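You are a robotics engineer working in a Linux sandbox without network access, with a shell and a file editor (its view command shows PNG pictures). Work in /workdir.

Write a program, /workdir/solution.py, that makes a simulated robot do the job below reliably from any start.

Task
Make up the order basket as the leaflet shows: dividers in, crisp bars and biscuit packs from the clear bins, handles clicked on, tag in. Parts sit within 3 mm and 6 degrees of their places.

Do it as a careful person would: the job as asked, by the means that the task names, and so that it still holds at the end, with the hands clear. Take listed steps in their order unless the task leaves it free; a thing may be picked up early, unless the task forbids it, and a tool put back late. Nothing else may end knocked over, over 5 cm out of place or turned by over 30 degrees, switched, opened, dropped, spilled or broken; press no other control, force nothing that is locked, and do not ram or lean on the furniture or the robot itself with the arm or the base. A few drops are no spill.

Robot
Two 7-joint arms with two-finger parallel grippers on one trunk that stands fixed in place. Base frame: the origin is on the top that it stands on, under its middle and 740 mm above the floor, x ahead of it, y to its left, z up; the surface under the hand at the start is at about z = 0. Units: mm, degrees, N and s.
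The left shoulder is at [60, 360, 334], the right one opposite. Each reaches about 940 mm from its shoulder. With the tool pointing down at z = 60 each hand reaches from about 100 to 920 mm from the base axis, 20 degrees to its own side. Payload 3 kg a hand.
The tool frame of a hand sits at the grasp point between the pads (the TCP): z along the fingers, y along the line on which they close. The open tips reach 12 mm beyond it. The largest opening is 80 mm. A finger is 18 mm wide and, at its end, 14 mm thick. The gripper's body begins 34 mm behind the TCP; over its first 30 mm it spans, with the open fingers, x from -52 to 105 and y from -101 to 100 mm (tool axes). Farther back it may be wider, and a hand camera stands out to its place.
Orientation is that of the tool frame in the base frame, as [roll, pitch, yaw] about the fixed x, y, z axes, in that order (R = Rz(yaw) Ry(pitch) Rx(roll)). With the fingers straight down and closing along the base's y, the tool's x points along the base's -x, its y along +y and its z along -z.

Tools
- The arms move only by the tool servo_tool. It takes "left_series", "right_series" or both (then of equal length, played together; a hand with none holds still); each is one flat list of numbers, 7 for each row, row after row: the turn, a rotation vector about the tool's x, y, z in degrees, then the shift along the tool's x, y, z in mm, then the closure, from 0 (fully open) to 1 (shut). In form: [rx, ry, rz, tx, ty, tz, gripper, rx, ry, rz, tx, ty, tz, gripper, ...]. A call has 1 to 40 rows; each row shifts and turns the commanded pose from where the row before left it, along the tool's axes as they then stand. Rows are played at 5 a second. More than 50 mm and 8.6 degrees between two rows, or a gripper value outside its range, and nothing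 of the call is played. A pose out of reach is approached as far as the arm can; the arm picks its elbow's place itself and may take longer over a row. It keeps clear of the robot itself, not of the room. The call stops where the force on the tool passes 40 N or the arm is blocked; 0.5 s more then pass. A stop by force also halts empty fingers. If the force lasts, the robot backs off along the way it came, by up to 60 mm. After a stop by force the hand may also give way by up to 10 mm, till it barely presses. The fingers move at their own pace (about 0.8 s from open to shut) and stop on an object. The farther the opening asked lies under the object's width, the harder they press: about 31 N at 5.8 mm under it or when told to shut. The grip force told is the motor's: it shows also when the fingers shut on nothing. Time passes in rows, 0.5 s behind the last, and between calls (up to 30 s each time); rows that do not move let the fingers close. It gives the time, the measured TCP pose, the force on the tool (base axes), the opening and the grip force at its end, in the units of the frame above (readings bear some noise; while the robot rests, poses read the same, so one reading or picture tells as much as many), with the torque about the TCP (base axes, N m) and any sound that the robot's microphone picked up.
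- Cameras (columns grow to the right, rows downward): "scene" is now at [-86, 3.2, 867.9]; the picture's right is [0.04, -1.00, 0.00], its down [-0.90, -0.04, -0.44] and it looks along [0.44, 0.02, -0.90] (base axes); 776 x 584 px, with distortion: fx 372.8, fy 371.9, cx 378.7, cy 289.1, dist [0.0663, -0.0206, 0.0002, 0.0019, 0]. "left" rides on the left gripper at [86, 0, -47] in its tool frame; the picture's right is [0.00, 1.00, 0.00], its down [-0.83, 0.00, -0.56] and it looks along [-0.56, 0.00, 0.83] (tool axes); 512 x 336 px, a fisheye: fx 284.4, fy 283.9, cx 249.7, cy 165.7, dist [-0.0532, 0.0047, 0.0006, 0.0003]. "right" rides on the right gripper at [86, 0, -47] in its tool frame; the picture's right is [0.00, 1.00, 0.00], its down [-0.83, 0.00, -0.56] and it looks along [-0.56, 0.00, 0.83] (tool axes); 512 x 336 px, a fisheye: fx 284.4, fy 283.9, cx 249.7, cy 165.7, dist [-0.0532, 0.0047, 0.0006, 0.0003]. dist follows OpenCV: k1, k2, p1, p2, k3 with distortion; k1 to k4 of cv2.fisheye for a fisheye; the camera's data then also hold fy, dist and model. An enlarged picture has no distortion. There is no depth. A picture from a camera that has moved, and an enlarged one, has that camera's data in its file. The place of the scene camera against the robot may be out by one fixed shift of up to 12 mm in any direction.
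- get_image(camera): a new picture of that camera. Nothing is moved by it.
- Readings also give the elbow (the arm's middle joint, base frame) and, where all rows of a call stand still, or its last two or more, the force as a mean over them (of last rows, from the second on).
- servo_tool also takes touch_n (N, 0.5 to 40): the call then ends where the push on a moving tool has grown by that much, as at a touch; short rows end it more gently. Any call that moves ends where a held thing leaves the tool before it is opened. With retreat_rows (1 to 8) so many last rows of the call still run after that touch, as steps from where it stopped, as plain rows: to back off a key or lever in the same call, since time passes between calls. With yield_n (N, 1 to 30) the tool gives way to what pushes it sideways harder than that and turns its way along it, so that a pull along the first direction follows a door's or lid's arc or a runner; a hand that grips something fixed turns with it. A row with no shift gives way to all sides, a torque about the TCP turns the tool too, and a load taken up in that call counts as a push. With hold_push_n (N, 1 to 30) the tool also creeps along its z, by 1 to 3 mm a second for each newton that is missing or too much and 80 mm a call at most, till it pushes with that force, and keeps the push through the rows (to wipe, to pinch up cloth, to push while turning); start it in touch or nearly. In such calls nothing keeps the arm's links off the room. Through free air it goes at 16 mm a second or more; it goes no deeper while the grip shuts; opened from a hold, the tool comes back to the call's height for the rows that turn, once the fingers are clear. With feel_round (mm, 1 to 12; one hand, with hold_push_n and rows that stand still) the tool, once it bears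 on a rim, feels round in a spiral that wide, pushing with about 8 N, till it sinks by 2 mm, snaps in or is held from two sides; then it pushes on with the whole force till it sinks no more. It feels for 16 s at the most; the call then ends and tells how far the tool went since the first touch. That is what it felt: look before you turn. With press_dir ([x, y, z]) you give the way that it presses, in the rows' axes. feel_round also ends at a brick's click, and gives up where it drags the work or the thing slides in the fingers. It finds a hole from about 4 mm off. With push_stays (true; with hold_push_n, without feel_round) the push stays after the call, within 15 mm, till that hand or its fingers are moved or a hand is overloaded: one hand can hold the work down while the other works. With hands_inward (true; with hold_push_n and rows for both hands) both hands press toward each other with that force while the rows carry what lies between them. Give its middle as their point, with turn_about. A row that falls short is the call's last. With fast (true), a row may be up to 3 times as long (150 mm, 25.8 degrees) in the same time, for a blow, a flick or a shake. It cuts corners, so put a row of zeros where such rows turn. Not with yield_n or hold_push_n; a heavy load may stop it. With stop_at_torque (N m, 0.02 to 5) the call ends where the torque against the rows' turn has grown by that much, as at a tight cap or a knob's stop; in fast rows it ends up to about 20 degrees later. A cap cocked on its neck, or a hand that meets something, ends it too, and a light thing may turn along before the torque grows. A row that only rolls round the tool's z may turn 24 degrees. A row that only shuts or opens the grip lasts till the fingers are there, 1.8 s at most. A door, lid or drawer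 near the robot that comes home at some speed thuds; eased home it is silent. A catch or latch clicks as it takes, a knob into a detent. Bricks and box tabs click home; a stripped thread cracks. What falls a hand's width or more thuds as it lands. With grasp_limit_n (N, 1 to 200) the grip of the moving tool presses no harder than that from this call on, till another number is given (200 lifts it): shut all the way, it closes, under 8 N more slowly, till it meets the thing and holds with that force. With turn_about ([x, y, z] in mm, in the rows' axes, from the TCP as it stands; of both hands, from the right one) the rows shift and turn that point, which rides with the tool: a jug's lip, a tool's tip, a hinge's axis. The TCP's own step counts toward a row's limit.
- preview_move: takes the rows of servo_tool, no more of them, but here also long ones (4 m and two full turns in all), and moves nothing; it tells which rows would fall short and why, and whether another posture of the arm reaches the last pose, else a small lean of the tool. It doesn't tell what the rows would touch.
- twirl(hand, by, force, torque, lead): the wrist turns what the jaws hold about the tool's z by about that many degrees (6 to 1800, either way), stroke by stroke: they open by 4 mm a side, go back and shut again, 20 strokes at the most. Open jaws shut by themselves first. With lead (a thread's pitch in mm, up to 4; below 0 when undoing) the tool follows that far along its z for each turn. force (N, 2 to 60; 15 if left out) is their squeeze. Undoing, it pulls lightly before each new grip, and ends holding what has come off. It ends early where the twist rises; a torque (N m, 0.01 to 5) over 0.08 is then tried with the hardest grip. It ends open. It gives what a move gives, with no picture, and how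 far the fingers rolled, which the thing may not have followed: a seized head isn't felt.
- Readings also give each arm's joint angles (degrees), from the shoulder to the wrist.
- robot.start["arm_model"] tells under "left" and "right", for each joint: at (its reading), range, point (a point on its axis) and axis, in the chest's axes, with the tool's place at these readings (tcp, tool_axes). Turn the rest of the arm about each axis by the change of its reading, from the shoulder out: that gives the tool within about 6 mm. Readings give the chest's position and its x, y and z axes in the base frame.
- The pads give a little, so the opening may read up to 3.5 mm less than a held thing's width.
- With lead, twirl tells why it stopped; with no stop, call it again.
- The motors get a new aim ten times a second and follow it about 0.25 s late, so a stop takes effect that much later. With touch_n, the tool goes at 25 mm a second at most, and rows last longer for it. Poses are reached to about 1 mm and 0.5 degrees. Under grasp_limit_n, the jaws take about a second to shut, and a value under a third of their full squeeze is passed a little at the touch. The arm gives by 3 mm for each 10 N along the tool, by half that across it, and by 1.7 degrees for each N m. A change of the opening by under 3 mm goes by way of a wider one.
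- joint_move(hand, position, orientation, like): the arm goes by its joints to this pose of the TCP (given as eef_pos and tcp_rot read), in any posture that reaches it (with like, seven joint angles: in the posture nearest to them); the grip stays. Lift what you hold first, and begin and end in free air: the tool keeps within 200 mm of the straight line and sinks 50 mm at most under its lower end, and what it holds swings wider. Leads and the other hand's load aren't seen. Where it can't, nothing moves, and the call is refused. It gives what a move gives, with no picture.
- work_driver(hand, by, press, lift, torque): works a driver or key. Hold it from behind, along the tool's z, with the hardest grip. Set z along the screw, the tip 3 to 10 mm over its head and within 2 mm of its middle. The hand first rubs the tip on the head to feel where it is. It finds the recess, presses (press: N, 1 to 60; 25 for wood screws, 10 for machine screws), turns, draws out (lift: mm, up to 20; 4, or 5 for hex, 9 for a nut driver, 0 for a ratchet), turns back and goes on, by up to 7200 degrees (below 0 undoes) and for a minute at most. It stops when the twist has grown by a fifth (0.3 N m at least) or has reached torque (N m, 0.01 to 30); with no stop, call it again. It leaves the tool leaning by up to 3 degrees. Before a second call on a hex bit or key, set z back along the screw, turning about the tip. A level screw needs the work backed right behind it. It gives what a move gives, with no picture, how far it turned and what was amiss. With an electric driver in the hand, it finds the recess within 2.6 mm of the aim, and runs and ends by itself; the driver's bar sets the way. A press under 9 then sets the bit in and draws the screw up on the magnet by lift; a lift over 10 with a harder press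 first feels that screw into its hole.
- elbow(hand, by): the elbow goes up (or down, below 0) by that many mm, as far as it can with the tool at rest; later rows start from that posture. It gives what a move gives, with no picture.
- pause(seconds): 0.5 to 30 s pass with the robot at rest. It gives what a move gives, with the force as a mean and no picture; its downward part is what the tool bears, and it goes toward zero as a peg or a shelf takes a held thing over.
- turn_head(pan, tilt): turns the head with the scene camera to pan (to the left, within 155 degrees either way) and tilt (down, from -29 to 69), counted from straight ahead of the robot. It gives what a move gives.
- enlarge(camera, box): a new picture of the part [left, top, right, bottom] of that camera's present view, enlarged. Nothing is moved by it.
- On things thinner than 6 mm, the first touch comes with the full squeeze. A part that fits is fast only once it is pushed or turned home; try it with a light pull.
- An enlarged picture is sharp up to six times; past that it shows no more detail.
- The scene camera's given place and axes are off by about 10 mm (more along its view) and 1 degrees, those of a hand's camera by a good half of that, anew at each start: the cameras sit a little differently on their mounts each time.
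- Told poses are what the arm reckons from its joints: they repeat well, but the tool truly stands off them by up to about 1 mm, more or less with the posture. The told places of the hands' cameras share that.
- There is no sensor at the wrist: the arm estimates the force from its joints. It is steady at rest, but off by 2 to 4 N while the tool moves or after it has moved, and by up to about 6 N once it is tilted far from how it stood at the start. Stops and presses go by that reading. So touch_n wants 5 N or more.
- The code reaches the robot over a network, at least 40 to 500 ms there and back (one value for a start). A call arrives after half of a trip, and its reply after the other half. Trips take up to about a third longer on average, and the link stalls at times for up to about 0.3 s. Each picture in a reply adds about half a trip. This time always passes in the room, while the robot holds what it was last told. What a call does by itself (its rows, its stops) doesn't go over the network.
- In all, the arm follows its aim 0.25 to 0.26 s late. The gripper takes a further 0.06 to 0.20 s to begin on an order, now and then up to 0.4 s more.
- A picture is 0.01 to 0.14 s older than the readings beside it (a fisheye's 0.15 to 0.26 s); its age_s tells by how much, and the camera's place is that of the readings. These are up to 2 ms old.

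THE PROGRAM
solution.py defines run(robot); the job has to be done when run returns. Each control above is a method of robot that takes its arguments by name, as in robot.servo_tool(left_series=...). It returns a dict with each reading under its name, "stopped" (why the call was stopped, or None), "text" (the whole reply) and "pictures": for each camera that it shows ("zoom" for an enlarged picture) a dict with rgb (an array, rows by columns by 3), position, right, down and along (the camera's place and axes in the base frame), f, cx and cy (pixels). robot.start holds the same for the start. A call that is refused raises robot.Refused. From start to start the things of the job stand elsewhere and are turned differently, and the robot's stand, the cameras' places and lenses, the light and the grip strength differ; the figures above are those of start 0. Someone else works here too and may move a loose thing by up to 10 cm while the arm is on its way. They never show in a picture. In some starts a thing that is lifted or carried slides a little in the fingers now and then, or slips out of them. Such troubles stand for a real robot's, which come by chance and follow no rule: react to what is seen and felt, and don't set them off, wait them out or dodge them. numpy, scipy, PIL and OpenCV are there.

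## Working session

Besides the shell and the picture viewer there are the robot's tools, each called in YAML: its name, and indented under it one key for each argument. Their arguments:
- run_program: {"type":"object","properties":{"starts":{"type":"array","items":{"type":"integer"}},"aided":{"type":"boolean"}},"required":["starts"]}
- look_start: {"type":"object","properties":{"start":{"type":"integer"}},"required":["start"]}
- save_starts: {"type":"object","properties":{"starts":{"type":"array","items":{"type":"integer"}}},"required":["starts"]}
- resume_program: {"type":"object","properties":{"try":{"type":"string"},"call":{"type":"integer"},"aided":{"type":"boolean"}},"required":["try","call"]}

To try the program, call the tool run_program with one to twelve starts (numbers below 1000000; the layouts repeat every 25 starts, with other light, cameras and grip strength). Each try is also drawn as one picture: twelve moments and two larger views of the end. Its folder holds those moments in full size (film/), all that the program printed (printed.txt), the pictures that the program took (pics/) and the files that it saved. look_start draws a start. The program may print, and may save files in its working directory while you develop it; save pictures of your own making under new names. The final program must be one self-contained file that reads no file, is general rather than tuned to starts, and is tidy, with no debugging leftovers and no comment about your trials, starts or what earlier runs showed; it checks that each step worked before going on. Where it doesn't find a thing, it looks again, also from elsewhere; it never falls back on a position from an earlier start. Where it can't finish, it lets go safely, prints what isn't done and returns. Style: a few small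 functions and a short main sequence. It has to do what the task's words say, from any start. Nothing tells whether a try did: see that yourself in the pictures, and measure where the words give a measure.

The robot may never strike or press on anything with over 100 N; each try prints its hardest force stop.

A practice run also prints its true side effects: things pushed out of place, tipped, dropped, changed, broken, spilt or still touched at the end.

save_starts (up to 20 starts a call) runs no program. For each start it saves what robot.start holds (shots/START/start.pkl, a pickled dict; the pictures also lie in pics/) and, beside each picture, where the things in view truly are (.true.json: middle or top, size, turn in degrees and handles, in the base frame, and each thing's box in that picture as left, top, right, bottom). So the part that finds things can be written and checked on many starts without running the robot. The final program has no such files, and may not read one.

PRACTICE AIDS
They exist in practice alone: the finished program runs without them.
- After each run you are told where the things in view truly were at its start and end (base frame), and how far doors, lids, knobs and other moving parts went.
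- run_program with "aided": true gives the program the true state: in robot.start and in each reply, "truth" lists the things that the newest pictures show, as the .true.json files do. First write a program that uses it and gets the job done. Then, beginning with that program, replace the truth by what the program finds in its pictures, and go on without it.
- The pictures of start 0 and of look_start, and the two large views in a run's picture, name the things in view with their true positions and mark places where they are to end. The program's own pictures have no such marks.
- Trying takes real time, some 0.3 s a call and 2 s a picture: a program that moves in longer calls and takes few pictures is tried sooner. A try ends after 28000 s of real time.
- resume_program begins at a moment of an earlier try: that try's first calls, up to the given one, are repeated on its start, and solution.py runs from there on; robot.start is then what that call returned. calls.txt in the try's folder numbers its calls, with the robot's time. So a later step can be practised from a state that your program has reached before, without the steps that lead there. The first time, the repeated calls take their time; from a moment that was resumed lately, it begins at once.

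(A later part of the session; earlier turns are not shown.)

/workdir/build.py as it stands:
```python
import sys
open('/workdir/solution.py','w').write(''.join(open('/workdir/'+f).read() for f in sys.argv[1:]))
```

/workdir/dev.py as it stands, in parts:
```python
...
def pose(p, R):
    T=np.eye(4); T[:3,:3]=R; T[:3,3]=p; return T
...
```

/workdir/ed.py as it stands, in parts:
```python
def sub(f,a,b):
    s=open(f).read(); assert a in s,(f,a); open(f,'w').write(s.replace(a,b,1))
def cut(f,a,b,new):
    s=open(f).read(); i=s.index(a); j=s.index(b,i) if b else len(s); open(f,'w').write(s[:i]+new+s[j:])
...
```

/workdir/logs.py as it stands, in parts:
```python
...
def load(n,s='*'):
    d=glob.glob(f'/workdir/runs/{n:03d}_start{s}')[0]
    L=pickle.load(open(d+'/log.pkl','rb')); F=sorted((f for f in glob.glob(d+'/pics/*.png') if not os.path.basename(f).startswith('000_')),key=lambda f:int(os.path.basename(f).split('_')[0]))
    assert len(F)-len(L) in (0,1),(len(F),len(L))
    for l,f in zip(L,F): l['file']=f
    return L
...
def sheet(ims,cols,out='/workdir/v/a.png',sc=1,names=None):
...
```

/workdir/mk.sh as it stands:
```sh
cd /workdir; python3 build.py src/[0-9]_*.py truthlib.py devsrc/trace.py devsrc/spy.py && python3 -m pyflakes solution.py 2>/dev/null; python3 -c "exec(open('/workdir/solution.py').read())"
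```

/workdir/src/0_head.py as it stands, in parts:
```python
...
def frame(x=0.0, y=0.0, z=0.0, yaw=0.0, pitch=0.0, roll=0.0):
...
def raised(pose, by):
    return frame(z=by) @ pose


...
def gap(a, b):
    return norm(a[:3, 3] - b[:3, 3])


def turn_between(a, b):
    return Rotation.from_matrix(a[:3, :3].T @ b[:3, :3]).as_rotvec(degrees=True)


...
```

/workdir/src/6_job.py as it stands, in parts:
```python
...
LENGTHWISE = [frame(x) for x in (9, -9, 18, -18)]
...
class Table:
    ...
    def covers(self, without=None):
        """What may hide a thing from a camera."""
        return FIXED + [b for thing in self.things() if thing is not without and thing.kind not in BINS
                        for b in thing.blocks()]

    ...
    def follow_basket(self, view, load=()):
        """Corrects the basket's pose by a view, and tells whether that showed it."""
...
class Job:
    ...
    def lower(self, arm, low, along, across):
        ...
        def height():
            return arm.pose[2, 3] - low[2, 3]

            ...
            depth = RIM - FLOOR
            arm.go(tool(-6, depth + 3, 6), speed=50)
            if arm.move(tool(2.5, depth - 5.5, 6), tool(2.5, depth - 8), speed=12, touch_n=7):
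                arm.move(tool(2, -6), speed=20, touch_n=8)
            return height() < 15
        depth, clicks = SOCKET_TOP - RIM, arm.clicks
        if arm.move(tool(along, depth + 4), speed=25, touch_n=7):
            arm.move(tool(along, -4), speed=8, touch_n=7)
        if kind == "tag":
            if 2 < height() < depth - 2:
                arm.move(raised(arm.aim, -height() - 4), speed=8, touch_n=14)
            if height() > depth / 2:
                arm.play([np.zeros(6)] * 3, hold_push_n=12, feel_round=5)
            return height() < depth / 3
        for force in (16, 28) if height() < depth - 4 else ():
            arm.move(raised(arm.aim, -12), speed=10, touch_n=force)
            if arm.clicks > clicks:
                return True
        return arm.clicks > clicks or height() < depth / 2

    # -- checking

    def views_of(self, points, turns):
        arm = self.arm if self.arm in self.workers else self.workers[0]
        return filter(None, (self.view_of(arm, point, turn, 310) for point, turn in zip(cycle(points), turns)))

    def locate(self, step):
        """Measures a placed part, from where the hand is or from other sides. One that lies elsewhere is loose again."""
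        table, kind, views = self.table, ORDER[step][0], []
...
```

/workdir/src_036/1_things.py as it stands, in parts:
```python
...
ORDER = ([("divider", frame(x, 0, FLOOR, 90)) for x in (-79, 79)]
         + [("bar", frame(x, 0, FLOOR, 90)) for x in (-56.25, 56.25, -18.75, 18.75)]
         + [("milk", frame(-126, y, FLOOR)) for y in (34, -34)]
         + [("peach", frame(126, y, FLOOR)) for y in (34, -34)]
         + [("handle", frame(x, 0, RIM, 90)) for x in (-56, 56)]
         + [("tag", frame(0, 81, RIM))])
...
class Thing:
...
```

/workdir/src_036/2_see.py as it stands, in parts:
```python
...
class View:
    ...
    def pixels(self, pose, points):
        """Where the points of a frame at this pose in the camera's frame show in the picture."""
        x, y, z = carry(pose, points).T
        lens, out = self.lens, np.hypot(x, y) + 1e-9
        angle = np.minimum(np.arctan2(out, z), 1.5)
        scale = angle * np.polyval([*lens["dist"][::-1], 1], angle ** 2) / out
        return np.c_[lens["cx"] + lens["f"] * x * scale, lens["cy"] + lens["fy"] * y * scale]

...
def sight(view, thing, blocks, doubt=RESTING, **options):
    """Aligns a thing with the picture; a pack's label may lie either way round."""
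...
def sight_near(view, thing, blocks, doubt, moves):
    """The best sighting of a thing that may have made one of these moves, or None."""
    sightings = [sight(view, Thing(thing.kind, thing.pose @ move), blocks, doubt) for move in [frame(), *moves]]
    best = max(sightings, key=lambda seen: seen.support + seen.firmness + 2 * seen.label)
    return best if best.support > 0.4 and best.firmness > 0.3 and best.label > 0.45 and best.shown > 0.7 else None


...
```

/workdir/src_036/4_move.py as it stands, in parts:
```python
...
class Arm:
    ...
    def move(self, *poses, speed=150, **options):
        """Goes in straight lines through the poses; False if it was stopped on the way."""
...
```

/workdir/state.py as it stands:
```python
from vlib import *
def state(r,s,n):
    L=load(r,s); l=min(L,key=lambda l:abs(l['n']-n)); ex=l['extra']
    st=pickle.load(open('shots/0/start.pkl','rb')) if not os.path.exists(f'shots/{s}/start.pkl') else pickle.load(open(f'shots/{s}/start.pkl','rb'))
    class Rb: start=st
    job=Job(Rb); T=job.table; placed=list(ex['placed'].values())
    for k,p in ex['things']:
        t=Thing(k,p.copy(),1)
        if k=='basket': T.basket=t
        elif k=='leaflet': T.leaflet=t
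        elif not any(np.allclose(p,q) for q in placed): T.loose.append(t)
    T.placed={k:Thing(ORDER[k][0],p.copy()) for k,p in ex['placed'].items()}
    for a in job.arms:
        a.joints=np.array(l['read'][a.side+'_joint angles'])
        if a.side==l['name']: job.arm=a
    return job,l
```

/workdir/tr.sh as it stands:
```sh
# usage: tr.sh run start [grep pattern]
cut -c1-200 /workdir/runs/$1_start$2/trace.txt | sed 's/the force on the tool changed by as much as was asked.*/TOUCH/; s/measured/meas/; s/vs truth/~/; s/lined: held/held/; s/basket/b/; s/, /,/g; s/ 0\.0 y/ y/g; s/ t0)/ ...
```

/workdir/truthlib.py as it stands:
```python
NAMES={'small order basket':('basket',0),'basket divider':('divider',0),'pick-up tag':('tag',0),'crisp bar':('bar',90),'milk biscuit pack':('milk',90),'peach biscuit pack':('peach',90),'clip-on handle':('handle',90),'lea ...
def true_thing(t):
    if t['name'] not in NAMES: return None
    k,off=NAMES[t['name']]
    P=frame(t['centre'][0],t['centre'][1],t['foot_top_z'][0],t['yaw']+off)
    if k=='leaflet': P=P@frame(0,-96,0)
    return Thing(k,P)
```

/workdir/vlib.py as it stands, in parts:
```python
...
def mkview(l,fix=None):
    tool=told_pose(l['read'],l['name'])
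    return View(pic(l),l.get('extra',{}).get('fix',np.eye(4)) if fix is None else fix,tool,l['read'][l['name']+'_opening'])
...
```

```bash
cd /workdir && for s in 1001 1013 1014 1018; do echo == $s; sh tr.sh 040 $s '.' | cut -c1-210 | awk '/PICK tag/{n++} n>=1' | grep -vE "errors|end;|score|made up"; done; cat runs/040_start1001/push.txt | head -30 | cut -c1-400
```

```text
== 1001
[479 t=1193] PICK tag [486.9,117.5] left cost 0.3 [6.0,47.0] 0 4 (180,0,0)
[484 t=1202]   seen (0.5 -0.5 y-0.4)
[490 t=1214]   picked 3.6 3.6
[493 t=1217]   held 0.61/0.86/0.55 (1.8 -0.7 4.0 y0.0 t3) slid [0.0,-0.0,0.2] pitch -0.0 b 0.54/0.93/0.93 (-1.0 -0.1 y-0.1) fall 0 tilt 0 cam 0/-1
[495 t=1219]   held 0.59/0.29/0.28 (2.0 -1.1 5.0 y-0.1 t3) slid [0.0,-0.0,0.2] pitch -0.0 b 0.14/0.81/0.57 (-1.0 -0.1 y-0.1) fall 0 tilt 0 cam 0/-1
   [498 servo_tool t=1241] {'the left tool went since the first touch': [-1.6,-3.2,-6.5]}
[498 t=1241]   lowered False (0,0) [-1.0,-4.2,7.7] [4.9,-0.7,6.2]
[500 t=1242]   held 0.59/0.49/0.44 (3.0 0.9 6.0 y-0.1 t8) slid [0.0,-0.0,0.2] pitch -0.0 b 0.14/0.88/0.64 (2.0 0.9 y-0.1) fall 0 tilt 0 cam 0/-1
   [503 servo_tool t=1263] {'the left tool went since the first touch': [6.0,-1.5,-3.6]}
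[503 t=1263]   lowered False (0,0) [5.1,-1.7,6.6] [0.8,2.8,8.3]
[505 t=1265]   held 0.59/0.48/0.34 (3.0 -0.1 5.0 y-0.1 t8) slid [0.0,-0.0,0.2] pitch -0.0 b 0.14/0.79/0.61 (5.0 -5.1 y-0.1) fall 0 tilt 0 cam 0/-1
   [507 servo_tool t=1272] {'stopped': 'stopped in row 3 (left hand): it sank and bears again,or is held from two sides','the left tool went since the first touch': [-0.4,3.7,-5.3]}
[507 t=1272]   lowered False (2.2,0) [-0.1,4.5,12.8] [1.0,-1.5,1.3]
[509 t=1274]   held 0.59/0.50/0.41 (1.0 -0.1 1.0 y-0.1 t2) slid [0.0,-0.0,0.2] pitch -0.0 b 0.15/0.78/0.50 (4.0 -5.1 y-0.1) fall 0 tilt 0 cam 0/-1
   [512 servo_tool t=1295] {'the left tool went since the first touch': [1.4,-4.0,-9.2]}
[512 t=1295]   lowered False (-2.2,0) [2.0,-6.9,4.7] [5.3,0.7,4.7]
[514 t=1297]   held 0.59/0.24/0.20 (-1.0 1.9 3.0 y-0.1 t9) slid [0.0,-0.0,0.2] pitch -0.0 b 0.14/0.81/0.78 (-6.0 -1.1 y1.9) fall 0 tilt 0 cam 0/-1
   [516 servo_tool t=1307] {'stopped': 'stopped in row 3 (left hand): it sank and bears again,or is held from two sides','the left tool went since the first touch': [0.1,-5.4,-15.6]}
[516 t=1307]   lowered True (0,2) [-0.4,-5.1,0.2] [0.4,-0.5,3.4]
[521 t=1314]   meas tag True 0.52/0.94/0.87 [0.0,-0.0,0.0] yaw 0.0 ~ (2.3 -1.5 y-0.3) b 0.48/0.85/0.77 (1.4 -1.5 y-0.3)
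== 1013
[407 t=936] PICK tag [477.6,-399.6] right cost 5.5 [6.0,47.0] -15 4 (0,0,0)
[411 t=942]   seen (-0.4 0.3 y0.8)
[417 t=952]   picked 3.3 3.3
[419 t=954]   held 0.76/0.97/0.88 (-0.2 -0.3 y-0.3) slid [-0.0,-0.0,-0.6] pitch -0.0 b 0.29/0.73/0.71 (0.7 0.1 y-0.6) fall 0 tilt 0 cam 0/-1
[421 t=956]   held 0.77/0.34/0.17 (0.5 -0.2 y0.4) slid [-0.0,-0.0,-0.6] pitch -0.0 b 0.10/0.90/0.83 (0.7 0.1 y-0.6) fall 0 tilt 0 cam 0/-1
[423 t=960]   lowered True (0,0) [-0.2,-0.4,-0.0] [-0.8,0.9,0.3]
   [427 servo_tool t=965] {'right hand out of reach,approached as far as the arm can': "row 3 (row 3: the arm would meet the robot's body; short by 12.0 mm and 0.0 degrees)"}
[428 t=965]   meas tag True 0.54/0.69/0.50 [0.0,0.0,0.0] yaw 0.0 ~ (-1.6 0.7 y-0.4 t5) b 0.83/0.28/0.26 (-1.6 -1.3 y-0.4)
== 1014
[491 t=1352] PICK tag [449.6,-177.5] right cost 1.1 [6.0,47.0] 0 4 (0,0,0)
[496 t=1362]   seen (-0.0 -0.7 y0.8)
[502 t=1374]   picked 3.2 3.2
[505 t=1378]   held 0.61/0.93/0.87 (0.6 0.1 y0.1) slid [0.0,0.0,0.4] pitch -0.0 b 0.48/0.82/0.55 (-0.6 -0.8 y0.1) fall 0 tilt 0 cam 0/-1
[507 t=1381]   held 0.60/0.61/0.48 (-0.1 -0.9 y0.1) slid [0.0,0.0,0.4] pitch -0.0 b 0.21/0.83/0.64 (0.3 -0.3 y-0.1) fall 0 tilt 0 cam 0/-1
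[509 t=1387]   lowered True (0,0) [0.2,0.0,-0.1] [0.3,0.2,1.2]
[514 t=1394]   meas tag True 0.52/0.93/0.86 [0.0,0.0,0.0] yaw -0.0 ~ (-3.5 -0.2 y0.1 t4) b 0.56/0.59/0.52 (-3.0 -2.2 y0.1)
== 1018
[530 t=1212] PICK tag [511.3,-388.5] right cost 0.4 [6.0,47.0] 0 4 (0,0,0)
[534 t=1219]   seen (-1.4 1.8 y-0.0)
[540 t=1230]   picked 3.6 3.6
[542 t=1231]   held 0.57/0.94/0.90 (-1.7 0.8 y-0.1) slid [0.0,0.0,0.4] pitch -0.0 b 0.54/0.78/0.53 (-1.7 0.8 y-0.1) fall 0 tilt 0 cam 0/-1
[544 t=1233]   held 0.57/0.28/0.24 (-1.6 -0.2 y-0.1) slid [0.0,0.0,0.4] pitch -0.0 b 0.67/0.35/0.31 (-1.7 0.8 y-0.1) fall 0 tilt 0 cam 0/-1
[546 t=1239]   lowered True (0,0) [0.1,0.0,0.1] [-0.9,0.5,-0.7]
[551 t=1244]   meas tag True 0.53/0.97/0.94 [0.0,0.0,0.0] yaw -0.0 ~ (-1.7 -1.1 y-0.2 t3) b 0.70/0.62/0.55 (-2.0 0.9 y-0.2)cat: runs/040_start1001/push.txt: No such file or directory
```

```bash
cd /workdir && cat > t74.py <<'E'
import glob,re,ast
for f in sorted(glob.glob('runs/0[34][0-9]_*/trace.txt')):
    s=open(f).read()
    if 'PICK tag' not in s or int(f[5:8])<31: continue
    t=s[s.index('PICK tag'):]
    low=re.findall(r'lowered (\w+) \(.*?\) (\[.*?\])',t); feel=t.count('since the first touch')
    held=re.findall(r'lined: held \S+ \((.*?)\) slid.*?basket (\S+) \((.*?)\)',t)
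    tilt=re.findall(r'measured tag.* t(\d+)\) basket',t); sc=re.search(r'score (\w+ \S+ mm \d+)',t)
    if feel or len(low)>1 or (tilt and int(tilt[-1])>2):
        print(f[5:8],f[14:-10],len(low),'feel',feel,'| held',held[1][0] if len(held)>1 else '','| b',held[1][1:] if len(held)>1 else '','| tilt',tilt[-1:] ,sc and sc.group(1))
E
python3 t74.py; grep -l "PICK tag" runs/03[1-9]_*/trace.txt runs/04*/trace.txt | wc -l
```

```text
031 501 1 feel 0 | held 1.9 -0.0 0.0 y0.1 t0 | b ('0.15/0.98/0.94', '1.0 -0.0 0.0 y0.1 t0') | tilt ['4'] OK 1.8 mm 4
031 505 1 feel 0 | held 0.6 -1.2 0.0 y0.2 t0 | b ('0.10/0.95/0.82', '1.6 -1.2 0.0 y0.2 t0') | tilt ['3'] OK 1.9 mm 3
031 514 1 feel 0 | held 0.9 -0.3 -0.0 y-0.0 t0 | b ('0.21/0.74/0.62', '0.6 -0.0 0.0 y-0.0 t0') | tilt ['3'] OK 2.4 mm 3
031 515 1 feel 0 | held -1.5 -0.4 0.0 y0.1 t0 | b ('0.12/0.67/0.58', '-0.4 -0.4 0.0 y0.1 t0') | tilt ['3'] BAD 13.5 mm 3
032 616 2 feel 2 | held 0.8 0.1 0.0 y-0.1 t0 | b ('0.26/0.91/0.89', '4.5 0.5 0.0 y-0.5 t0') | tilt ['4'] OK 1.9 mm 4
033 720 1 feel 0 | held -0.7 -0.0 1.0 y-0.2 t0 | b ('0.21/0.81/0.69', '-0.6 0.6 0.0 y-0.2 t0') | tilt ['4'] OK 2.3 mm 4
033 724 1 feel 1 | held 2.4 0.9 -0.0 y0.2 t0 | b ('0.17/0.83/0.56', '-2.4 -1.0 0.0 y0.2 t0') | tilt ['0'] OK 1.3 mm 2
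036 811 1 feel 0 | held -0.5 -0.6 4.0 y0.5 t2 | b ('0.13/0.94/0.67', '0.6 -0.4 0.0 y0.5 t0') | tilt ['5'] OK 2.3 mm 5
036 819 1 feel 1 | held -1.5 -0.7 0.0 y-0.2 t0 | b ('0.18/0.79/0.61', '1.4 -0.5 0.0 y-0.2 t0') | tilt ['0'] OK 1.2 mm 1
036 821 1 feel 0 | held 1.1 0.7 -0.0 y-0.2 t0 | b ('0.19/0.81/0.61', '-0.9 -0.3 0.0 y-0.2 t0') | tilt ['3'] OK 2.1 mm 3
037 908 1 feel 0 | held -0.7 0.2 0.0 y-0.4 t0 | b ('0.14/0.94/0.92', '0.0 0.2 0.0 y0.6 t0') | tilt ['4'] OK 2.7 mm 4
037 910 1 feel 0 | held -0.5 0.1 0.0 y0.3 t0 | b ('0.12/0.77/0.73', '1.1 0.3 0.0 y0.3 t0') | tilt ['4'] OK 1.7 mm 4
040 1001 5 feel 5 | held 2.0 -1.1 5.0 y-0.1 t3 | b ('0.14/0.81/0.57', '-1.0 -0.1 0.0 y-0.1 t0') | tilt ['0'] BAD 4.6 mm 1
040 1013 1 feel 0 | held 0.5 -0.2 0.0 y0.4 t0 | b ('0.10/0.90/0.83', '0.7 0.1 0.0 y-0.6 t0') | tilt ['5'] OK 2.7 mm 5
040 1014 1 feel 0 | held -0.1 -0.9 0.0 y0.1 t0 | b ('0.21/0.83/0.64', '0.3 -0.3 0.0 y-0.1 t0') | tilt ['4'] OK 1.8 mm 4
040 1018 1 feel 0 | held -1.6 -0.2 0.0 y-0.1 t0 | b ('0.67/0.35/0.31', '-1.7 0.8 0.0 y-0.1 t0') | tilt ['3'] OK 1.8 mm 3
69
```

```bash
cd /workdir && sed -n 505,514p runs/040_start1014/calls.txt; cat > solution.py <<'E'
import numpy as np
def run(robot):
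    def tag(label):
        r=robot.get_image(camera='right'); t=[t for t in r['truth'] if 'tag' in t['name']]; b=[t for t in r['truth'] if 'order basket' in t['name']]
        print(label,[(x['centre'],x.get('tilt')) for x in t+b])
    def go(*rows,**k):
        r=robot.servo_tool(right_series=[float(v) for row in rows for v in row],**k); print('   ',r['right_eef_pos'],r['right_wrist_force'],r['right_opening'],(r['stopped'] or '')[:40])
    c=1-12/80
    tag('lowered')
    go([0,0,0,0,0,0,c]); tag('opened')
    go(*[[0,0,0,0,0,0,c]]*5); tag('waited')
    for s in (1,-1):
        go(*[[0,0,0,0,s*1.0,0,c]]*7); tag('pushed 7')
        go(*[[0,0,0,0,s*1.0,0,c]]*2); tag('pushed 9')
        go(*[[0,0,0,0,s*1.0,0,c]]*2); tag('pushed 11')
        go(*[[0,0,0,0,-s*1.0,0,c]]*11); tag('back')
    go(*[[0,0,0,0,0,-10,c]]*4); tag('up')
E
```

```text
505 1383.0 s servo_tool
506 1386.6 s servo_tool
507 1388.5 s servo_tool
508 1390.1 s servo_tool
509 1391.9 s servo_tool
510 1393.6 s servo_tool
511 1394.2 s get_image
512 1397.3 s joint_move
513 1400.2 s joint_move
514 1403.7 s joint_move
```

resume_program:
  try: "040_start1014"
  call: 509
  aided: true

```text
start 1014: the program ran to its end; ended at 1418 s after 23 calls; force stops 0; side effects: none; picture: runs/041_start1014/film.png
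truly, at the start (base frame, mm): small order basket middle [320.0, -195.0, 39.0], turned -90.0 degrees; basket divider middle [451.0, -44.0, 46.0], turned -90.0 degrees; basket divider middle [453.0, -314.0, 46.0], turned -90.0 degrees; pick-up tag middle [452.0, -179.0, 34.0], turned -90.0 degrees; crisp bar middle [397.0, 161.0, 14.0], turned 16.0 degrees; crisp bar middle [262.0, 217.0, 18.0], turned -94.0 degrees; crisp bar middle [182.0, -140.0, 14.0], turned -7.0 degrees; crisp bar middle [255.0, 103.0, 18.0], turned -95.0 degrees; milk biscuit pack middle [530.0, -427.0, 15.0], turned -179.0 degrees; milk biscuit pack middle [348.0, -479.0, 19.0], turned 120.0 degrees; peach biscuit pack middle [177.0, -485.0, 15.0], turned 129.0 degrees; peach biscuit pack middle [357.0, -563.0, 19.0], turned -93.0 degrees; clip-on handle middle [520.0, 179.0, 53.0], turned -21.0 degrees; clip-on handle middle [463.0, -548.0, 53.0], turned 2.0 degrees; leaflet middle [668.0, -209.0, 133.0], turned -90.0 degrees; low biscuit pack bin middle [315.0, -517.0, 18.0], turned -95.0 degrees
truly, at the end (base frame, mm): small order basket middle [322.0, -196.0, 39.0], turned -89.0 degrees; basket divider middle [320.0, -118.0, 42.0], turned 1.0 degrees; basket divider middle [323.0, -275.0, 42.0], turned -179.0 degrees; pick-up tag middle [403.0, -195.0, 92.0], turned -89.0 degrees; crisp bar middle [323.0, -253.0, 18.0], turned 90.0 degrees; crisp bar middle [321.0, -140.0, 18.0], turned 90.0 degrees; crisp bar middle [323.0, -213.0, 18.0], turned 90.0 degrees; crisp bar middle [322.0, -178.0, 18.0], turned -91.0 degrees; milk biscuit pack middle [362.0, -65.0, 19.0], turned -172.0 degrees; milk biscuit pack middle [284.0, -64.0, 19.0], turned -179.0 degrees; peach biscuit pack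 middle [290.0, -321.0, 19.0], turned 2.0 degrees; peach biscuit pack middle [355.0, -325.0, 19.0], turned 0.0 degrees; clip-on handle middle [321.0, -140.0, 111.0], turned 91.0 degrees; clip-on handle middle [323.0, -252.0, 111.0], turned 91.0 degrees; divider holder middle [452.0, -179.0, 10.0], turned -90.0 degrees; leaflet middle [668.0, -209.0, 133.0], turned -90.0 degrees
lowered [([403.0, -195.0, 92.0], 0), ([322.0, -196.0, 39.0], 0)]
    [401.8, -200.7, 247.1] [-0.3, -0.1, 0.5] 12.2 
opened [([403.0, -195.0, 92.0], 0), ([322.0, -196.0, 39.0], 0)]
    [401.8, -200.7, 247.1] [0.2, 0.3, 0.2] 12.2 
waited [([403.0, -195.0, 92.0], 0), ([322.0, -196.0, 39.0], 0)]
    [394.4, -200.3, 246.9] [0.7, 0.7, -0.1] 12.2 
pushed 7 [([403.0, -195.0, 92.0], 0), ([322.0, -196.0, 39.0], 0)]
    [393.4, -200.3, 246.9] [0.1, 0.9, 0.0] 12.2 
pushed 9 [([403.0, -195.0, 92.0], 0), ([322.0, -196.0, 39.0], 0)]
    [391.0, -200.8, 246.7] [0.0, 0.3, 0.4] 12.2 
pushed 11 [([403.0, -195.0, 92.0], 0), ([322.0, -196.0, 39.0], 0)]
    [402.3, -200.8, 246.7] [-0.4, 0.6, -0.5] 12.2 
back [([403.0, -195.0, 92.0], 0), ([322.0, -196.0, 39.0], 0)]
    [408.8, -200.4, 246.4] [0.0, -0.8, -1.4] 12.2 
pushed 7 [([403.0, -195.0, 92.0], 0), ([322.0, -196.0, 39.0], 0)]
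    [410.5, -199.8, 246.5] [1.6, -0.6, 0.6] 12.2 
pushed 9 [([403.0, -195.0, 92.0], 0), ([322.0, -196.0, 39.0], 0)]
    [412.7, -200.3, 246.5] [1.1, 0.3, 0.7] 12.2 
pushed 11 [([403.0, -195.0, 92.0], 0), ([322.0, -196.0, 39.0], 0)]
    [402.2, -200.6, 246.6] [0.2, 0.9, 0.1] 12.2 
back [([403.0, -195.0, 92.0], 0), ([322.0, -196.0, 39.0], 0)]
    [401.5, -200.7, 287.5] [-1.1, 1.6, 0.1] 12.2 
up [([403.0, -195.0, 92.0], 0), ([322.0, -196.0, 39.0], 0)]
```

resume_program:
  try: "040_start1014"
  call: 506
  aided: true

```text
start 1014: the program ran to its end; ended at 1414 s after 23 calls; force stops 0; side effects: none; picture: runs/042_start1014/film.png
truly, at the start (base frame, mm): small order basket middle [320.0, -195.0, 39.0], turned -90.0 degrees; basket divider middle [451.0, -44.0, 46.0], turned -90.0 degrees; basket divider middle [453.0, -314.0, 46.0], turned -90.0 degrees; pick-up tag middle [452.0, -179.0, 34.0], turned -90.0 degrees; crisp bar middle [397.0, 161.0, 14.0], turned 16.0 degrees; crisp bar middle [262.0, 217.0, 18.0], turned -94.0 degrees; crisp bar middle [182.0, -140.0, 14.0], turned -7.0 degrees; crisp bar middle [255.0, 103.0, 18.0], turned -95.0 degrees; milk biscuit pack middle [530.0, -427.0, 15.0], turned -179.0 degrees; milk biscuit pack middle [348.0, -479.0, 19.0], turned 120.0 degrees; peach biscuit pack middle [177.0, -485.0, 15.0], turned 129.0 degrees; peach biscuit pack middle [357.0, -563.0, 19.0], turned -93.0 degrees; clip-on handle middle [520.0, 179.0, 53.0], turned -21.0 degrees; clip-on handle middle [463.0, -548.0, 53.0], turned 2.0 degrees; leaflet middle [668.0, -209.0, 133.0], turned -90.0 degrees; low biscuit pack bin middle [315.0, -517.0, 18.0], turned -95.0 degrees
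truly, at the end (base frame, mm): small order basket middle [325.0, -196.0, 39.0], turned -89.0 degrees; basket divider middle [323.0, -117.0, 42.0], turned 2.0 degrees; basket divider middle [326.0, -274.0, 42.0], turned -179.0 degrees; pick-up tag middle [406.0, -194.0, 92.0], turned -89.0 degrees; crisp bar middle [326.0, -252.0, 18.0], turned 90.0 degrees; crisp bar middle [324.0, -140.0, 18.0], turned 90.0 degrees; crisp bar middle [326.0, -213.0, 18.0], turned 91.0 degrees; crisp bar middle [324.0, -178.0, 18.0], turned -90.0 degrees; milk biscuit pack middle [364.0, -65.0, 19.0], turned -172.0 degrees; milk biscuit pack middle [286.0, -64.0, 19.0], turned -179.0 degrees; peach biscuit pack middle [293.0, -321.0, 19.0], turned 3.0 degrees; peach biscuit pack middle [358.0, -325.0, 19.0], turned 0.0 degrees; clip-on handle middle [324.0, -140.0, 111.0], turned 91.0 degrees; clip-on handle middle [326.0, -252.0, 111.0], turned 91.0 degrees; divider holder middle [452.0, -179.0, 10.0], turned -90.0 degrees; leaflet middle [668.0, -209.0, 133.0], turned -90.0 degrees
lowered [([403.0, -195.0, 92.0], 0), ([322.0, -196.0, 39.0], 0)]
    [402.6, -201.2, 112.9] [0.8, 0.7, -0.1] 12.2 
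opened [([403.0, -195.0, 92.0], 0), ([322.0, -196.0, 39.0], 0)]
    [402.6, -201.2, 112.9] [1.1, 0.4, 0.2] 12.2 
waited [([403.0, -195.0, 92.0], 0), ([322.0, -196.0, 39.0], 0)]
    [395.8, -201.5, 112.2] [-0.3, 0.7, -0.5] 12.2 
pushed 7 [([401.0, -195.0, 92.0], 7), ([322.0, -196.0, 39.0], 0)]
    [394.4, -201.2, 112.3] [1.7, -0.7, -1.5] 12.4 
pushed 9 [([400.0, -195.0, 92.0], 7), ([322.0, -196.0, 39.0], 0)]
    [392.0, -201.5, 113.0] [2.7, -0.4, -0.8] 12.4 
pushed 11 [([398.0, -195.0, 92.0], 8), ([320.0, -196.0, 39.0], 0)]
    [402.4, -201.5, 112.4] [1.3, 0.9, -0.2] 12.2 
back [([400.0, -194.0, 92.0], 3), ([320.0, -196.0, 39.0], 0)]
    [409.3, -201.3, 113.2] [-1.3, 1.3, -1.2] 12.4 
pushed 7 [([404.0, -195.0, 92.0], 8), ([320.0, -196.0, 39.0], 0)]
    [411.6, -201.4, 113.2] [-2.2, 1.8, 1.1] 12.4 
pushed 9 [([406.0, -194.0, 92.0], 8), ([323.0, -196.0, 39.0], 0)]
    [413.5, -201.0, 113.0] [-1.0, 0.0, -0.2] 12.4 
pushed 11 [([409.0, -194.0, 92.0], 8), ([325.0, -196.0, 39.0], 0)]
    [403.2, -201.5, 112.7] [2.7, 0.3, -0.9] 12.2 
back [([407.0, -194.0, 92.0], 3), ([325.0, -196.0, 39.0], 0)]
    [402.6, -201.7, 153.3] [1.3, 0.8, -0.6] 12.2 
up [([406.0, -194.0, 92.0], 0), ([325.0, -196.0, 39.0], 0)]
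```

```bash
cd /workdir && sh mk.sh; cat > t75.py <<'E'
import glob,re,ast,numpy as np
D={'bar':[],'pack':[]}; F=[]
for f in sorted(glob.glob('runs/0[34][0-9]_*/trace.txt')):
    s=open(f).read()
    if 'PICK tag' not in s or int(f[5:8])<31: continue
    last={}
    for k,v,t in re.findall(r'inspected (\d+) (\[\[.*?\]\]) true\((.*?)\)',s):
        v=np.array(ast.literal_eval(v)); t=np.array([float(x) for x in t.replace('y','').split()])
        D['bar' if int(k)<6 else 'pack'].append([*(np.median(v,0)-t),*(v[0]-v[1] if len(v)>1 else [0,0,0])]); last[int(k)]=(np.median(v,0),t)
    e=ast.literal_eval(re.search(r'errors (\{.*\})',s).group(1))
    fin=np.array(e['bar']+e['milk']+e['peach'])
    if len(last)==8:
        n=np.hypot(fin[:,0],fin[:,1]); tn=np.array([np.hypot(*last[k][1][:2]) for k in range(2,10)]); mn=np.array([np.hypot(*last[k][0][:2]) for k in range(2,10)])
        F.append((f[5:8]+'_'+f[14:-10],n[:4].max(),n[4:].max(),tn[:4].max(),tn[4:].max(),mn[:4].max(),mn[4:].max()))
for k,v in D.items(): v=np.array(v); v=v[np.abs(v).max(1)<8]; print(k,len(v),'mean',v.mean(0).round(2),'sd',v.std(0).round(2),'p99',np.percentile(np.abs(v),99,0).round(1))
A=np.array([x[1:] for x in F]); print(len(A),np.median(A,0).round(2),np.percentile(A,90,0).round(2))
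for x in F:
    if max(x[1:3])>2.3: print(x[0],'end b %.1f p %.1f | true at insp b %.1f p %.1f | meas b %.1f p %.1f'%x[1:])
E
python3 t75.py; grep -n "def _score" -A28 devsrc/trace.py
```

```text
bar 514 mean [ 0.12  0.01  0.15  0.04  0.02 -0.04] sd [0.54 0.58 0.72 0.45 0.91 1.25] p99 [1.4 1.3 1.8 1.4 2.9 3.7]
pack 466 mean [0.19 0.09 0.42 0.44 0.13 0.17] sd [0.57 0.87 0.8  0.52 0.77 1.25] p99 [1.6 2.1 2.2 1.6 2.4 3.3]
68 [1.63 1.72 1.56 2.   1.37 1.38] [2.28 2.42 2.2  2.75 1.64 1.71]
031_500 end b 2.8 p 1.8 | true at insp b 1.8 p 2.4 | meas b 1.1 p 1.1
031_514 end b 1.7 p 2.4 | true at insp b 1.8 p 2.2 | meas b 1.6 p 1.8
031_515 end b 2.0 p 13.4 | true at insp b 2.2 p 13.6 | meas b 1.7 p 13.7
031_523 end b 1.1 p 2.4 | true at insp b 2.2 p 3.2 | meas b 2.0 p 2.0
032_601 end b 1.7 p 2.6 | true at insp b 1.7 p 3.1 | meas b 1.4 p 1.5
032_603 end b 2.4 p 2.0 | true at insp b 1.6 p 2.3 | meas b 1.3 p 1.3
033_700 end b 2.4 p 1.6 | true at insp b 2.2 p 1.6 | meas b 1.4 p 1.4
036_809 end b 1.7 p 2.5 | true at insp b 1.6 p 2.0 | meas b 1.2 p 1.4
037_904 end b 1.6 p 2.5 | true at insp b 1.6 p 3.0 | meas b 1.6 p 1.8
037_908 end b 1.4 p 2.7 | true at insp b 1.3 p 1.8 | meas b 1.6 p 1.5
037_922 end b 2.2 p 2.4 | true at insp b 2.2 p 2.4 | meas b 1.3 p 1.4
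040_1001 end b 2.6 p 4.6 | true at insp b 1.3 p 2.2 | meas b 1.4 p 1.9
040_1013 end b 2.7 p 2.0 | true at insp b 1.4 p 2.6 | meas b 1.3 p 1.5
80:def _score():
81-    from scipy.optimize import least_squares
82-    T=JOB[0].table
83-    if not SPY.truth or not T.basket: return
84-    x,y=T.basket.pose[:2,3]; seen={}
85-    SPY.r.turn_head(pan=float(np.degrees(np.arctan2(y,x+86))),tilt=55.0)
86-    truth=SPY.r.get_image(camera='scene')['truth']
87-    th=[(true_thing(t),t) for t in truth if true_thing(t)]
88-    B=[t for k,t in th if k.kind=='basket'][0]; b=np.array([*B['centre'][:2],B['yaw']],float)
89-    def errs(b,kind):
90-        out=[]
91-        for k,P in ORDER:
92-            if k!=kind: continue
93-            pl=frame(b[0],b[1],0,b[2])@P; c=[(a,t) for a,t in th if a.kind==k]
94-            if not c: out.append([99,99,99,99,99]); continue
95-            a,t=min(c,key=lambda e:gap(e[0].pose,pl)); e=inv(pl)@a.pose
96-            out.append([*e[:3,3],(heading(e)+90)%180-90,t['tilt']])
97-        return np.array(out)
98-    f=least_squares(lambda x:np.r_[(x-b)/0.29,errs(x,'handle')[:,:2].ravel().clip(-3,3)/0.5,errs(x,'tag')[:,:2].ravel().clip(-3,3)/0.7,errs(x,'divider')[:,0].clip(-3,3)/0.8],b).x
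99-    E={k:errs(f,k) for k in ('divider','bar','milk','peach','handle','tag')}; A=np.vstack(list(E.values()))
100-    w,wt=norm(A[:,:3],axis=1).max(),np.abs(A[:,3:]).max()
101-    print('Step score %s %.1f mm %.0f deg |'%('OK' if w<=3 and wt<=6 else 'BAD',w,wt),' '.join(k[0]+':'+'/'.join('%.1f'%x for x in norm(e[:,:3],axis=1)) for k,e in E.items()))
102-    print('errors',{k:e[:,:4].round(1).tolist() for k,e in E.items()})
103-_run0=run
104-def run(robot):
105-    _run0(robot); _score()
```

```bash
cd /workdir && sh tr.sh 040 1018 '.' | cut -c1-200 | awk '/PICK bar/{n++} n==2' | head -40;  grep -n "40 N\|force on the tool passed\|overload" runs/040_start1018/trace.txt | cut -c1-250
```

```text
[105 t=229] PICK bar [596.5,-81.3] right cost 6.3 [45.0,27.0] 0 30 (180,0,0)
[109 t=266]   seen (-1.1 0.3 2.0 y1.3)
[115 t=276]   picked 29.6 29.6
[118 t=282]   held 0.28/0.70/0.54 (-2.9 1.0 3.4 y0.7 t30) slid [1.6,-0.2,1.5] pitch -0.8 b 0.92/0.80/0.79 (-0.5 1.3 y0.3) fall 8 tilt 30 cam 0/-1
[124 t=293]   meas bar True 1.00/0.44/0.43 [4.6,-2.0,0.0] yaw -0.5 ~ (0.5 -3.7 -5.0 y-0.3 t25) b 1.00/0.81/0.76 (-0.9 0.6 y0.2)
   [130 servo_tool t=306] {'stopped': 'stopped in row 3 (right hand): the force on the tool passed its limit at 40 N (the readings are from after the stop)'}
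[132 t=309]   drawn r [51.0,39.0] yaw -51 lean 0 dz 10.2
[133 t=309]   meas bar True 0.72/0.72/0.61 [6.0,-2.8,0.0] yaw -0.4 ~ (2.0 -3.7 -5.0 y-0.1 t24) b 0.79/0.77/0.68 (-0.7 0.7 y0.3)
[141 t=324]   drawn r [56.0,23.0] yaw -30 lean 0 dz 10.0
[142 t=324]   meas bar False 0.59/0.50/0.44 [0.0,0.0,0.0] yaw -0.0 ~ (-4.6 -1.0 -5.0 y0.3 t23) b 0.78/0.78/0.66 (0.4 2.1 y0.3)
[145 t=328]   meas bar True 0.91/0.47/0.46 [7.6,-6.1,-0.0] yaw -1.8 ~ (2.2 -5.6 -5.0 y-1.3 t23) b 0.95/0.84/0.82 (-1.1 0.9 y0.5)
[153 t=347]   drawn r [55.0,25.0] yaw 148 lean 0 dz 9.7
[154 t=347]   meas bar True 1.00/0.58/0.55 [8.3,-3.8,-0.2] yaw 2.1 ~ (-0.7 0.5 -0.2 y-0.4) b 0.62/0.97/0.95 (0.2 0.5 y0.5)
[162 t=364]   drawn r [51.0,42.0] yaw 132 lean 0 dz 0.7
[163 t=364]   meas bar True 0.86/0.62/0.61 [18.7,-0.9,-0.1] yaw 2.0 ~ (18.8 -0.4 -0.1 y2.5) b 0.77/0.79/0.68 (0.2 0.6 y0.5)
[171 t=381]   drawn r [48.0,52.0] yaw 112 lean 0 dz 0.4
Step 4: the bar stays askew
[173 t=382]   meas bar True 0.87/0.67/0.56 [8.2,-1.1,-0.0] yaw 0.4 ~ (18.1 0.4 -0.0 y1.5) b 1.00/0.79/0.69 (-0.3 -0.2 y0.1)
[182 t=402]   drawn r [50.0,42.0] yaw -70 lean 0 dz 0.4
[183 t=402]   meas bar True 0.80/0.88/0.76 [-9.7,-0.9,0.0] yaw -0.5 ~ (0.5 0.0 y0.4) b 0.79/0.80/0.73 (-0.5 0.4 y-0.1)
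[191 t=418]   drawn r [50.0,24.0] yaw -51 lean 0 dz 0.4
[192 t=418]   meas bar True 0.75/0.90/0.73 [1.1,-0.3,-0.1] yaw -0.2 ~ (1.3 1.1 -0.1 y-0.3) b 0.82/0.77/0.71 (-1.0 0.2 y-0.1)
31:   [130 servo_tool t=306] {'stopped': 'stopped in row 3 (right hand): the force on the tool passed its limit at 40 N (the readings are from after the stop)'}
```

```bash
cd /workdir && cat > t76.py <<'E'
from state import *
import sys
r,s=int(sys.argv[1]),int(sys.argv[2]); step=int(sys.argv[3])
ims=[]
for n in map(int,sys.argv[4:]):
    job,l=state(r,s,n); T=job.table; v=mkview(l); T.follow_basket(v)
    th,place=T.placed[step],T.place(step)
    im=cv2.resize(pic(l)['rgb'],None,fx=3,fy=3,interpolation=cv2.INTER_CUBIC); print(l['n'])
    for k,m in enumerate([frame(),*LENGTHWISE]):
        seen=sight(v,Thing(th.kind,place@m),T.covers(th),(8, 8, 0.5, 8, 0.3, 0.3))
        print('  ',m[0,3],'%.2f %.2f %.2f'%(seen.shown,seen.support,seen.firmness),(inv(place)@seen.pose)[:3,3].round(1),turn_between(place,seen.pose).round(1))
        if k in(0,3):
            for p in seen.matches[2][seen.matches[3]>0.15]: cv2.circle(im,tuple((p*3+1).astype(int)),1,(255,0,0) if k else (0,255,0),-1)
    c=(v.pixels(inv(v.pose)@place,np.array([[0,0,20.]]))[0]*3).astype(int); im=np.pad(im,((400,400),(400,400),(0,0)))
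    ims.append(im[c[1]+50:c[1]+750,c[0]+50:c[0]+750])
sheet(ims,2)
E
rm -f v/a.png; OMP_NUM_THREADS=1 python3 t76.py 40 1018 3 163 173
```

```text
163
   0.0 0.98 0.58 0.57 [-0.2 -1.  -0.1] [-0.  -0.   0.8]
   9.0 0.98 0.58 0.57 [-0.2 -1.1 -0.1] [-0.  -0.1  0.9]
   -9.0 1.00 0.41 0.08 [-9.  -1.1  0. ] [-0.   0.  -0.1]
   18.0 0.86 0.62 0.61 [18.7 -0.9 -0.1] [-0.1 -0.   2. ]
   -18.0 0.91 0.46 0.33 [-20.7  -1.    0. ] [-0. -0. -1.]
173
   0.0 0.90 0.58 0.06 [ 2.2 -1.2 -0.1] [-0.1 -0.   0.1]
   9.0 0.87 0.67 0.56 [ 8.2 -1.1 -0. ] [-0.   0.   0.4]
   -9.0 1.00 0.68 0.49 [-9.9 -1.3 -0.2] [-0.1 -0.1 -0.3]
   18.0 0.84 0.56 0.19 [15.3 -1.  -0. ] [0.  0.  0.7]
   -18.0 0.92 0.60 0.31 [-19.2  -1.3  -0.1] [-0.1 -0.  -0.3]
```

View /workdir/v/a.png

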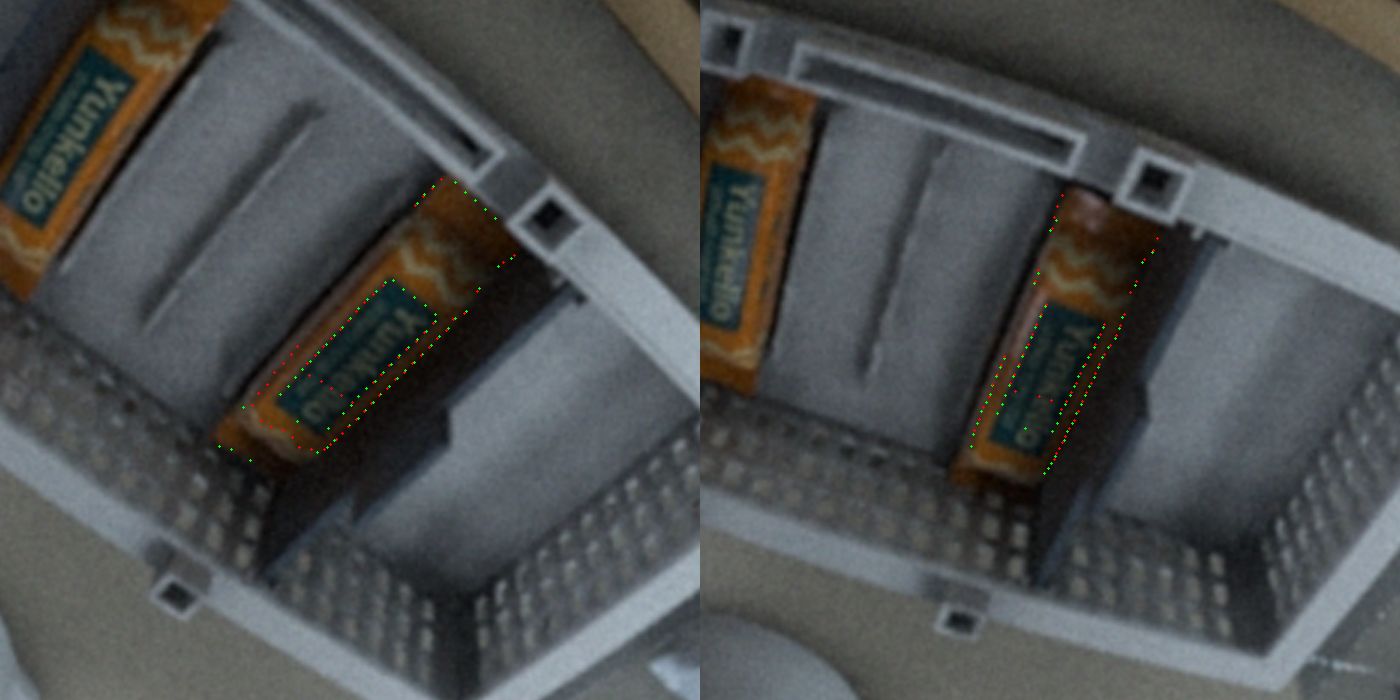

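```bash
cd /workdir && nproc; cat > t77.py <<'E'
from state import *
import sys,glob,re
from multiprocessing import Pool
def work(d):
    r,s=int(d[5:8]),int(d[14:]); out=[]
    L=load(r,s); txt=open(d+'/trace.txt').read()
    ns=sorted({int(n) for n in re.findall(r'\[(\d+) t=\d+\]   measured bar',txt)})
    for n in ns:
        l=[x for x in L if x['n']==n]
        if not l: continue
        job,l=state(r,s,n); T=job.table; v=mkview(l)
        if not T.follow_basket(v): continue
        steps=[k for k in T.placed if ORDER[k][0]=='bar']
        if 'inspect' not in l['tag']: steps=[min(steps,key=lambda k:(k in job.done,-k))] if steps else []
        else: continue
        tr=[(true_thing(t),t) for t in l['truth'] if true_thing(t) and true_thing(t).kind=='bar']
        for k in steps:
            th=T.placed[k]; moves=[frame(),*LENGTHWISE, frame(0, 7), frame(0, -7), frame(yaw=15), frame(yaw=-15)]
            if not tr: continue
            t,tt=min(tr,key=lambda a:gap(a[0].pose,T.place(k)))
            if tt['tilt']>4 or gap(t.pose,T.place(k))>25: continue
            S=[sight(v,Thing('bar',th.pose@m),T.covers(th),(8, 8, 0.5, 8, 0.3, 0.3)) for m in moves]
            out.append((r,s,n,[(x.shown,x.support,x.firmness,norm((x.pose-t.pose)[:2,3])) for x in S]))
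    return out
ds=sorted(glob.glob('runs/03[3679]_*')+glob.glob('runs/040_*')); ds=[d for d in ds if os.path.exists(d+'/log.pkl')]
with Pool(os.cpu_count()) as p: R=sum(p.map(work,ds),[])
pickle.dump(R,open('t77.pkl','wb')); print(len(R))
E
time OMP_NUM_THREADS=1 timeout 550 python3 t77.py; cat > t78.py <<'E'
import pickle,numpy as np
R=pickle.load(open('t77.pkl','rb'))
for name,key in (('now',lambda a:a[1]+a[2]),('times',lambda a:(a[1]+a[2])*a[0]),('sq',lambda a:(a[1]+a[2])*a[0]**2),('neutral',lambda a:(a[1]+a[2]-0.4)*a[0])):
    bad=[];none=0
    for r,s,n,S in R:
        b=max(S,key=key)
        if not(b[1]>0.4 and b[2]>0.3 and b[0]>0.7): none+=1
        elif b[3]>4: bad.append((s,n,round(b[3])))
    print(name,'unseen',none,'bad',len(bad),bad[:12])
E
python3 t78.py
```

```text
2multiprocessing.pool.RemoteTraceback: 
"""
Traceback (most recent call last):
  File "/workdir/t77.py", line 6, in work
    L=load(r,s); txt=open(d+'/trace.txt').read()
  File "/workdir/logs.py", line 5, in load
    assert len(F)-len(L) in (0,1),(len(F),len(L))
           ^^^^^^^^^^^^^^^^^^^^^^
AssertionError: (6, 4)
"""

The above exception was the direct cause of the following exception:

Traceback (most recent call last):
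  File "/workdir/t77.py", line 26, in <module>
    with Pool(os.cpu_count()) as p: R=sum(p.map(work,ds),[])
                                          ~~~~~^^^^^^^^^
AssertionError: (6, 4)

real	0m45.430s
user	1m19.347s
sys	0m0.639s
Traceback (most recent call last):
  File "/workdir/t78.py", line 2, in <module>
    R=pickle.load(open('t77.pkl','rb'))
                  ~~~~^^^^^^^^^^^^^^^^
FileNotFoundError: [Errno 2] No such file or directory: 't77.pkl'
```

```bash
cd /workdir && sed -i "s/03\[3679\]/03[367]/" t77.py && time OMP_NUM_THREADS=1 timeout 550 python3 t77.py; python3 t78.py
```

```text
557
now unseen 35 bad 3 [(718, 134, 17), (1018, 163, 19), (1018, 173, 18)]
times unseen 31 bad 0 []
sq unseen 31 bad 2 [(718, 242, 4), (1018, 295, 5)]
neutral unseen 31 bad 0 []
real	0m45.266s
user	1m21.207s
sys	0m0.647s
```

```bash
cd /workdir && python3 - <<'E'
from ed import *
sub(S,"key=lambda seen: seen.support + seen.firmness + 2 * seen.label)","key=lambda seen: (seen.support + seen.firmness) * seen.shown + 2 * seen.label)")
cut(J,'''        if kind == "tag":
            if 2 < height()''','''    # -- checking''','''        for force in ((14,) if kind == "tag" else (16, 28)) if height() < depth - 3 else ():
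            if arm.clicks == clicks and (kind == "handle" or height() > 2):
                arm.move(raised(arm.aim, -12), speed=10, touch_n=force)
        return arm.clicks > clicks or height() < depth / 2

''')
E
grep -n "def lower" -A36 src/6_job.py | tail -14; grep -h -B1 -A1 "snap" runs/040_*/trace.txt | cut -c1-140 | head -12
```

```text
385-        depth, clicks = SOCKET_TOP - RIM, arm.clicks
386-        if arm.move(tool(along, depth + 4), speed=25, touch_n=7):
387-            arm.move(tool(along, -4), speed=8, touch_n=7)
388-        for force in ((14,) if kind == "tag" else (16, 28)) if height() < depth - 3 else ():
389-            if arm.clicks == clicks and (kind == "handle" or height() > 2):
390-                arm.move(raised(arm.aim, -12), speed=10, touch_n=force)
391-        return arm.clicks > clicks or height() < depth / 2
392-
393-    # -- checking
394-
395-    def views_of(self, points, turns):
396-        arm = self.arm if self.arm in self.workers else self.workers[0]
397-        return filter(None, (self.view_of(arm, point, turn, 310) for point, turn in zip(cycle(points), turns)))
398-
   [476 servo_tool t=1241] {'stopped': 'stopped in row 10 (right hand): TOUCH'}
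   [477 servo_tool t=1243] {'stopped': 'stopped in row 7 (right hand): TOUCH', 'heard': 'snap'}
[477 t=1243]   lowered True (0, 0) [-0.6, 0.8, 6.1] [1.4, 0.4, -1.2]
--
   [503 servo_tool t=1292] {'stopped': 'stopped in row 11 (left hand): TOUCH'}
   [504 servo_tool t=1294] {'stopped': 'stopped in row 6 (left hand): TOUCH', 'heard': 'snap'}
[504 t=1294]   lowered True (0, 0) [-0.5, -0.1, 2.5] [1.7, -0.6, 1.9]
--
[444 t=1127]   lined: held 0.70/0.92/0.79 (-0.1 -0.2 0.0 y0.3 t1) slid [0.0, -0.0, 0.2] pitch -0.0 basket 0.80/0.79/0.70 (0.0 0.8 0.0 y0.4 t
   [446 servo_tool t=1132] {'stopped': 'stopped in row 13 (right hand): TOUCH', 'heard': 'snap'}
   [447 servo_tool t=1134] {'stopped': 'stopped in row 6 (right hand): TOUCH'}
--
```

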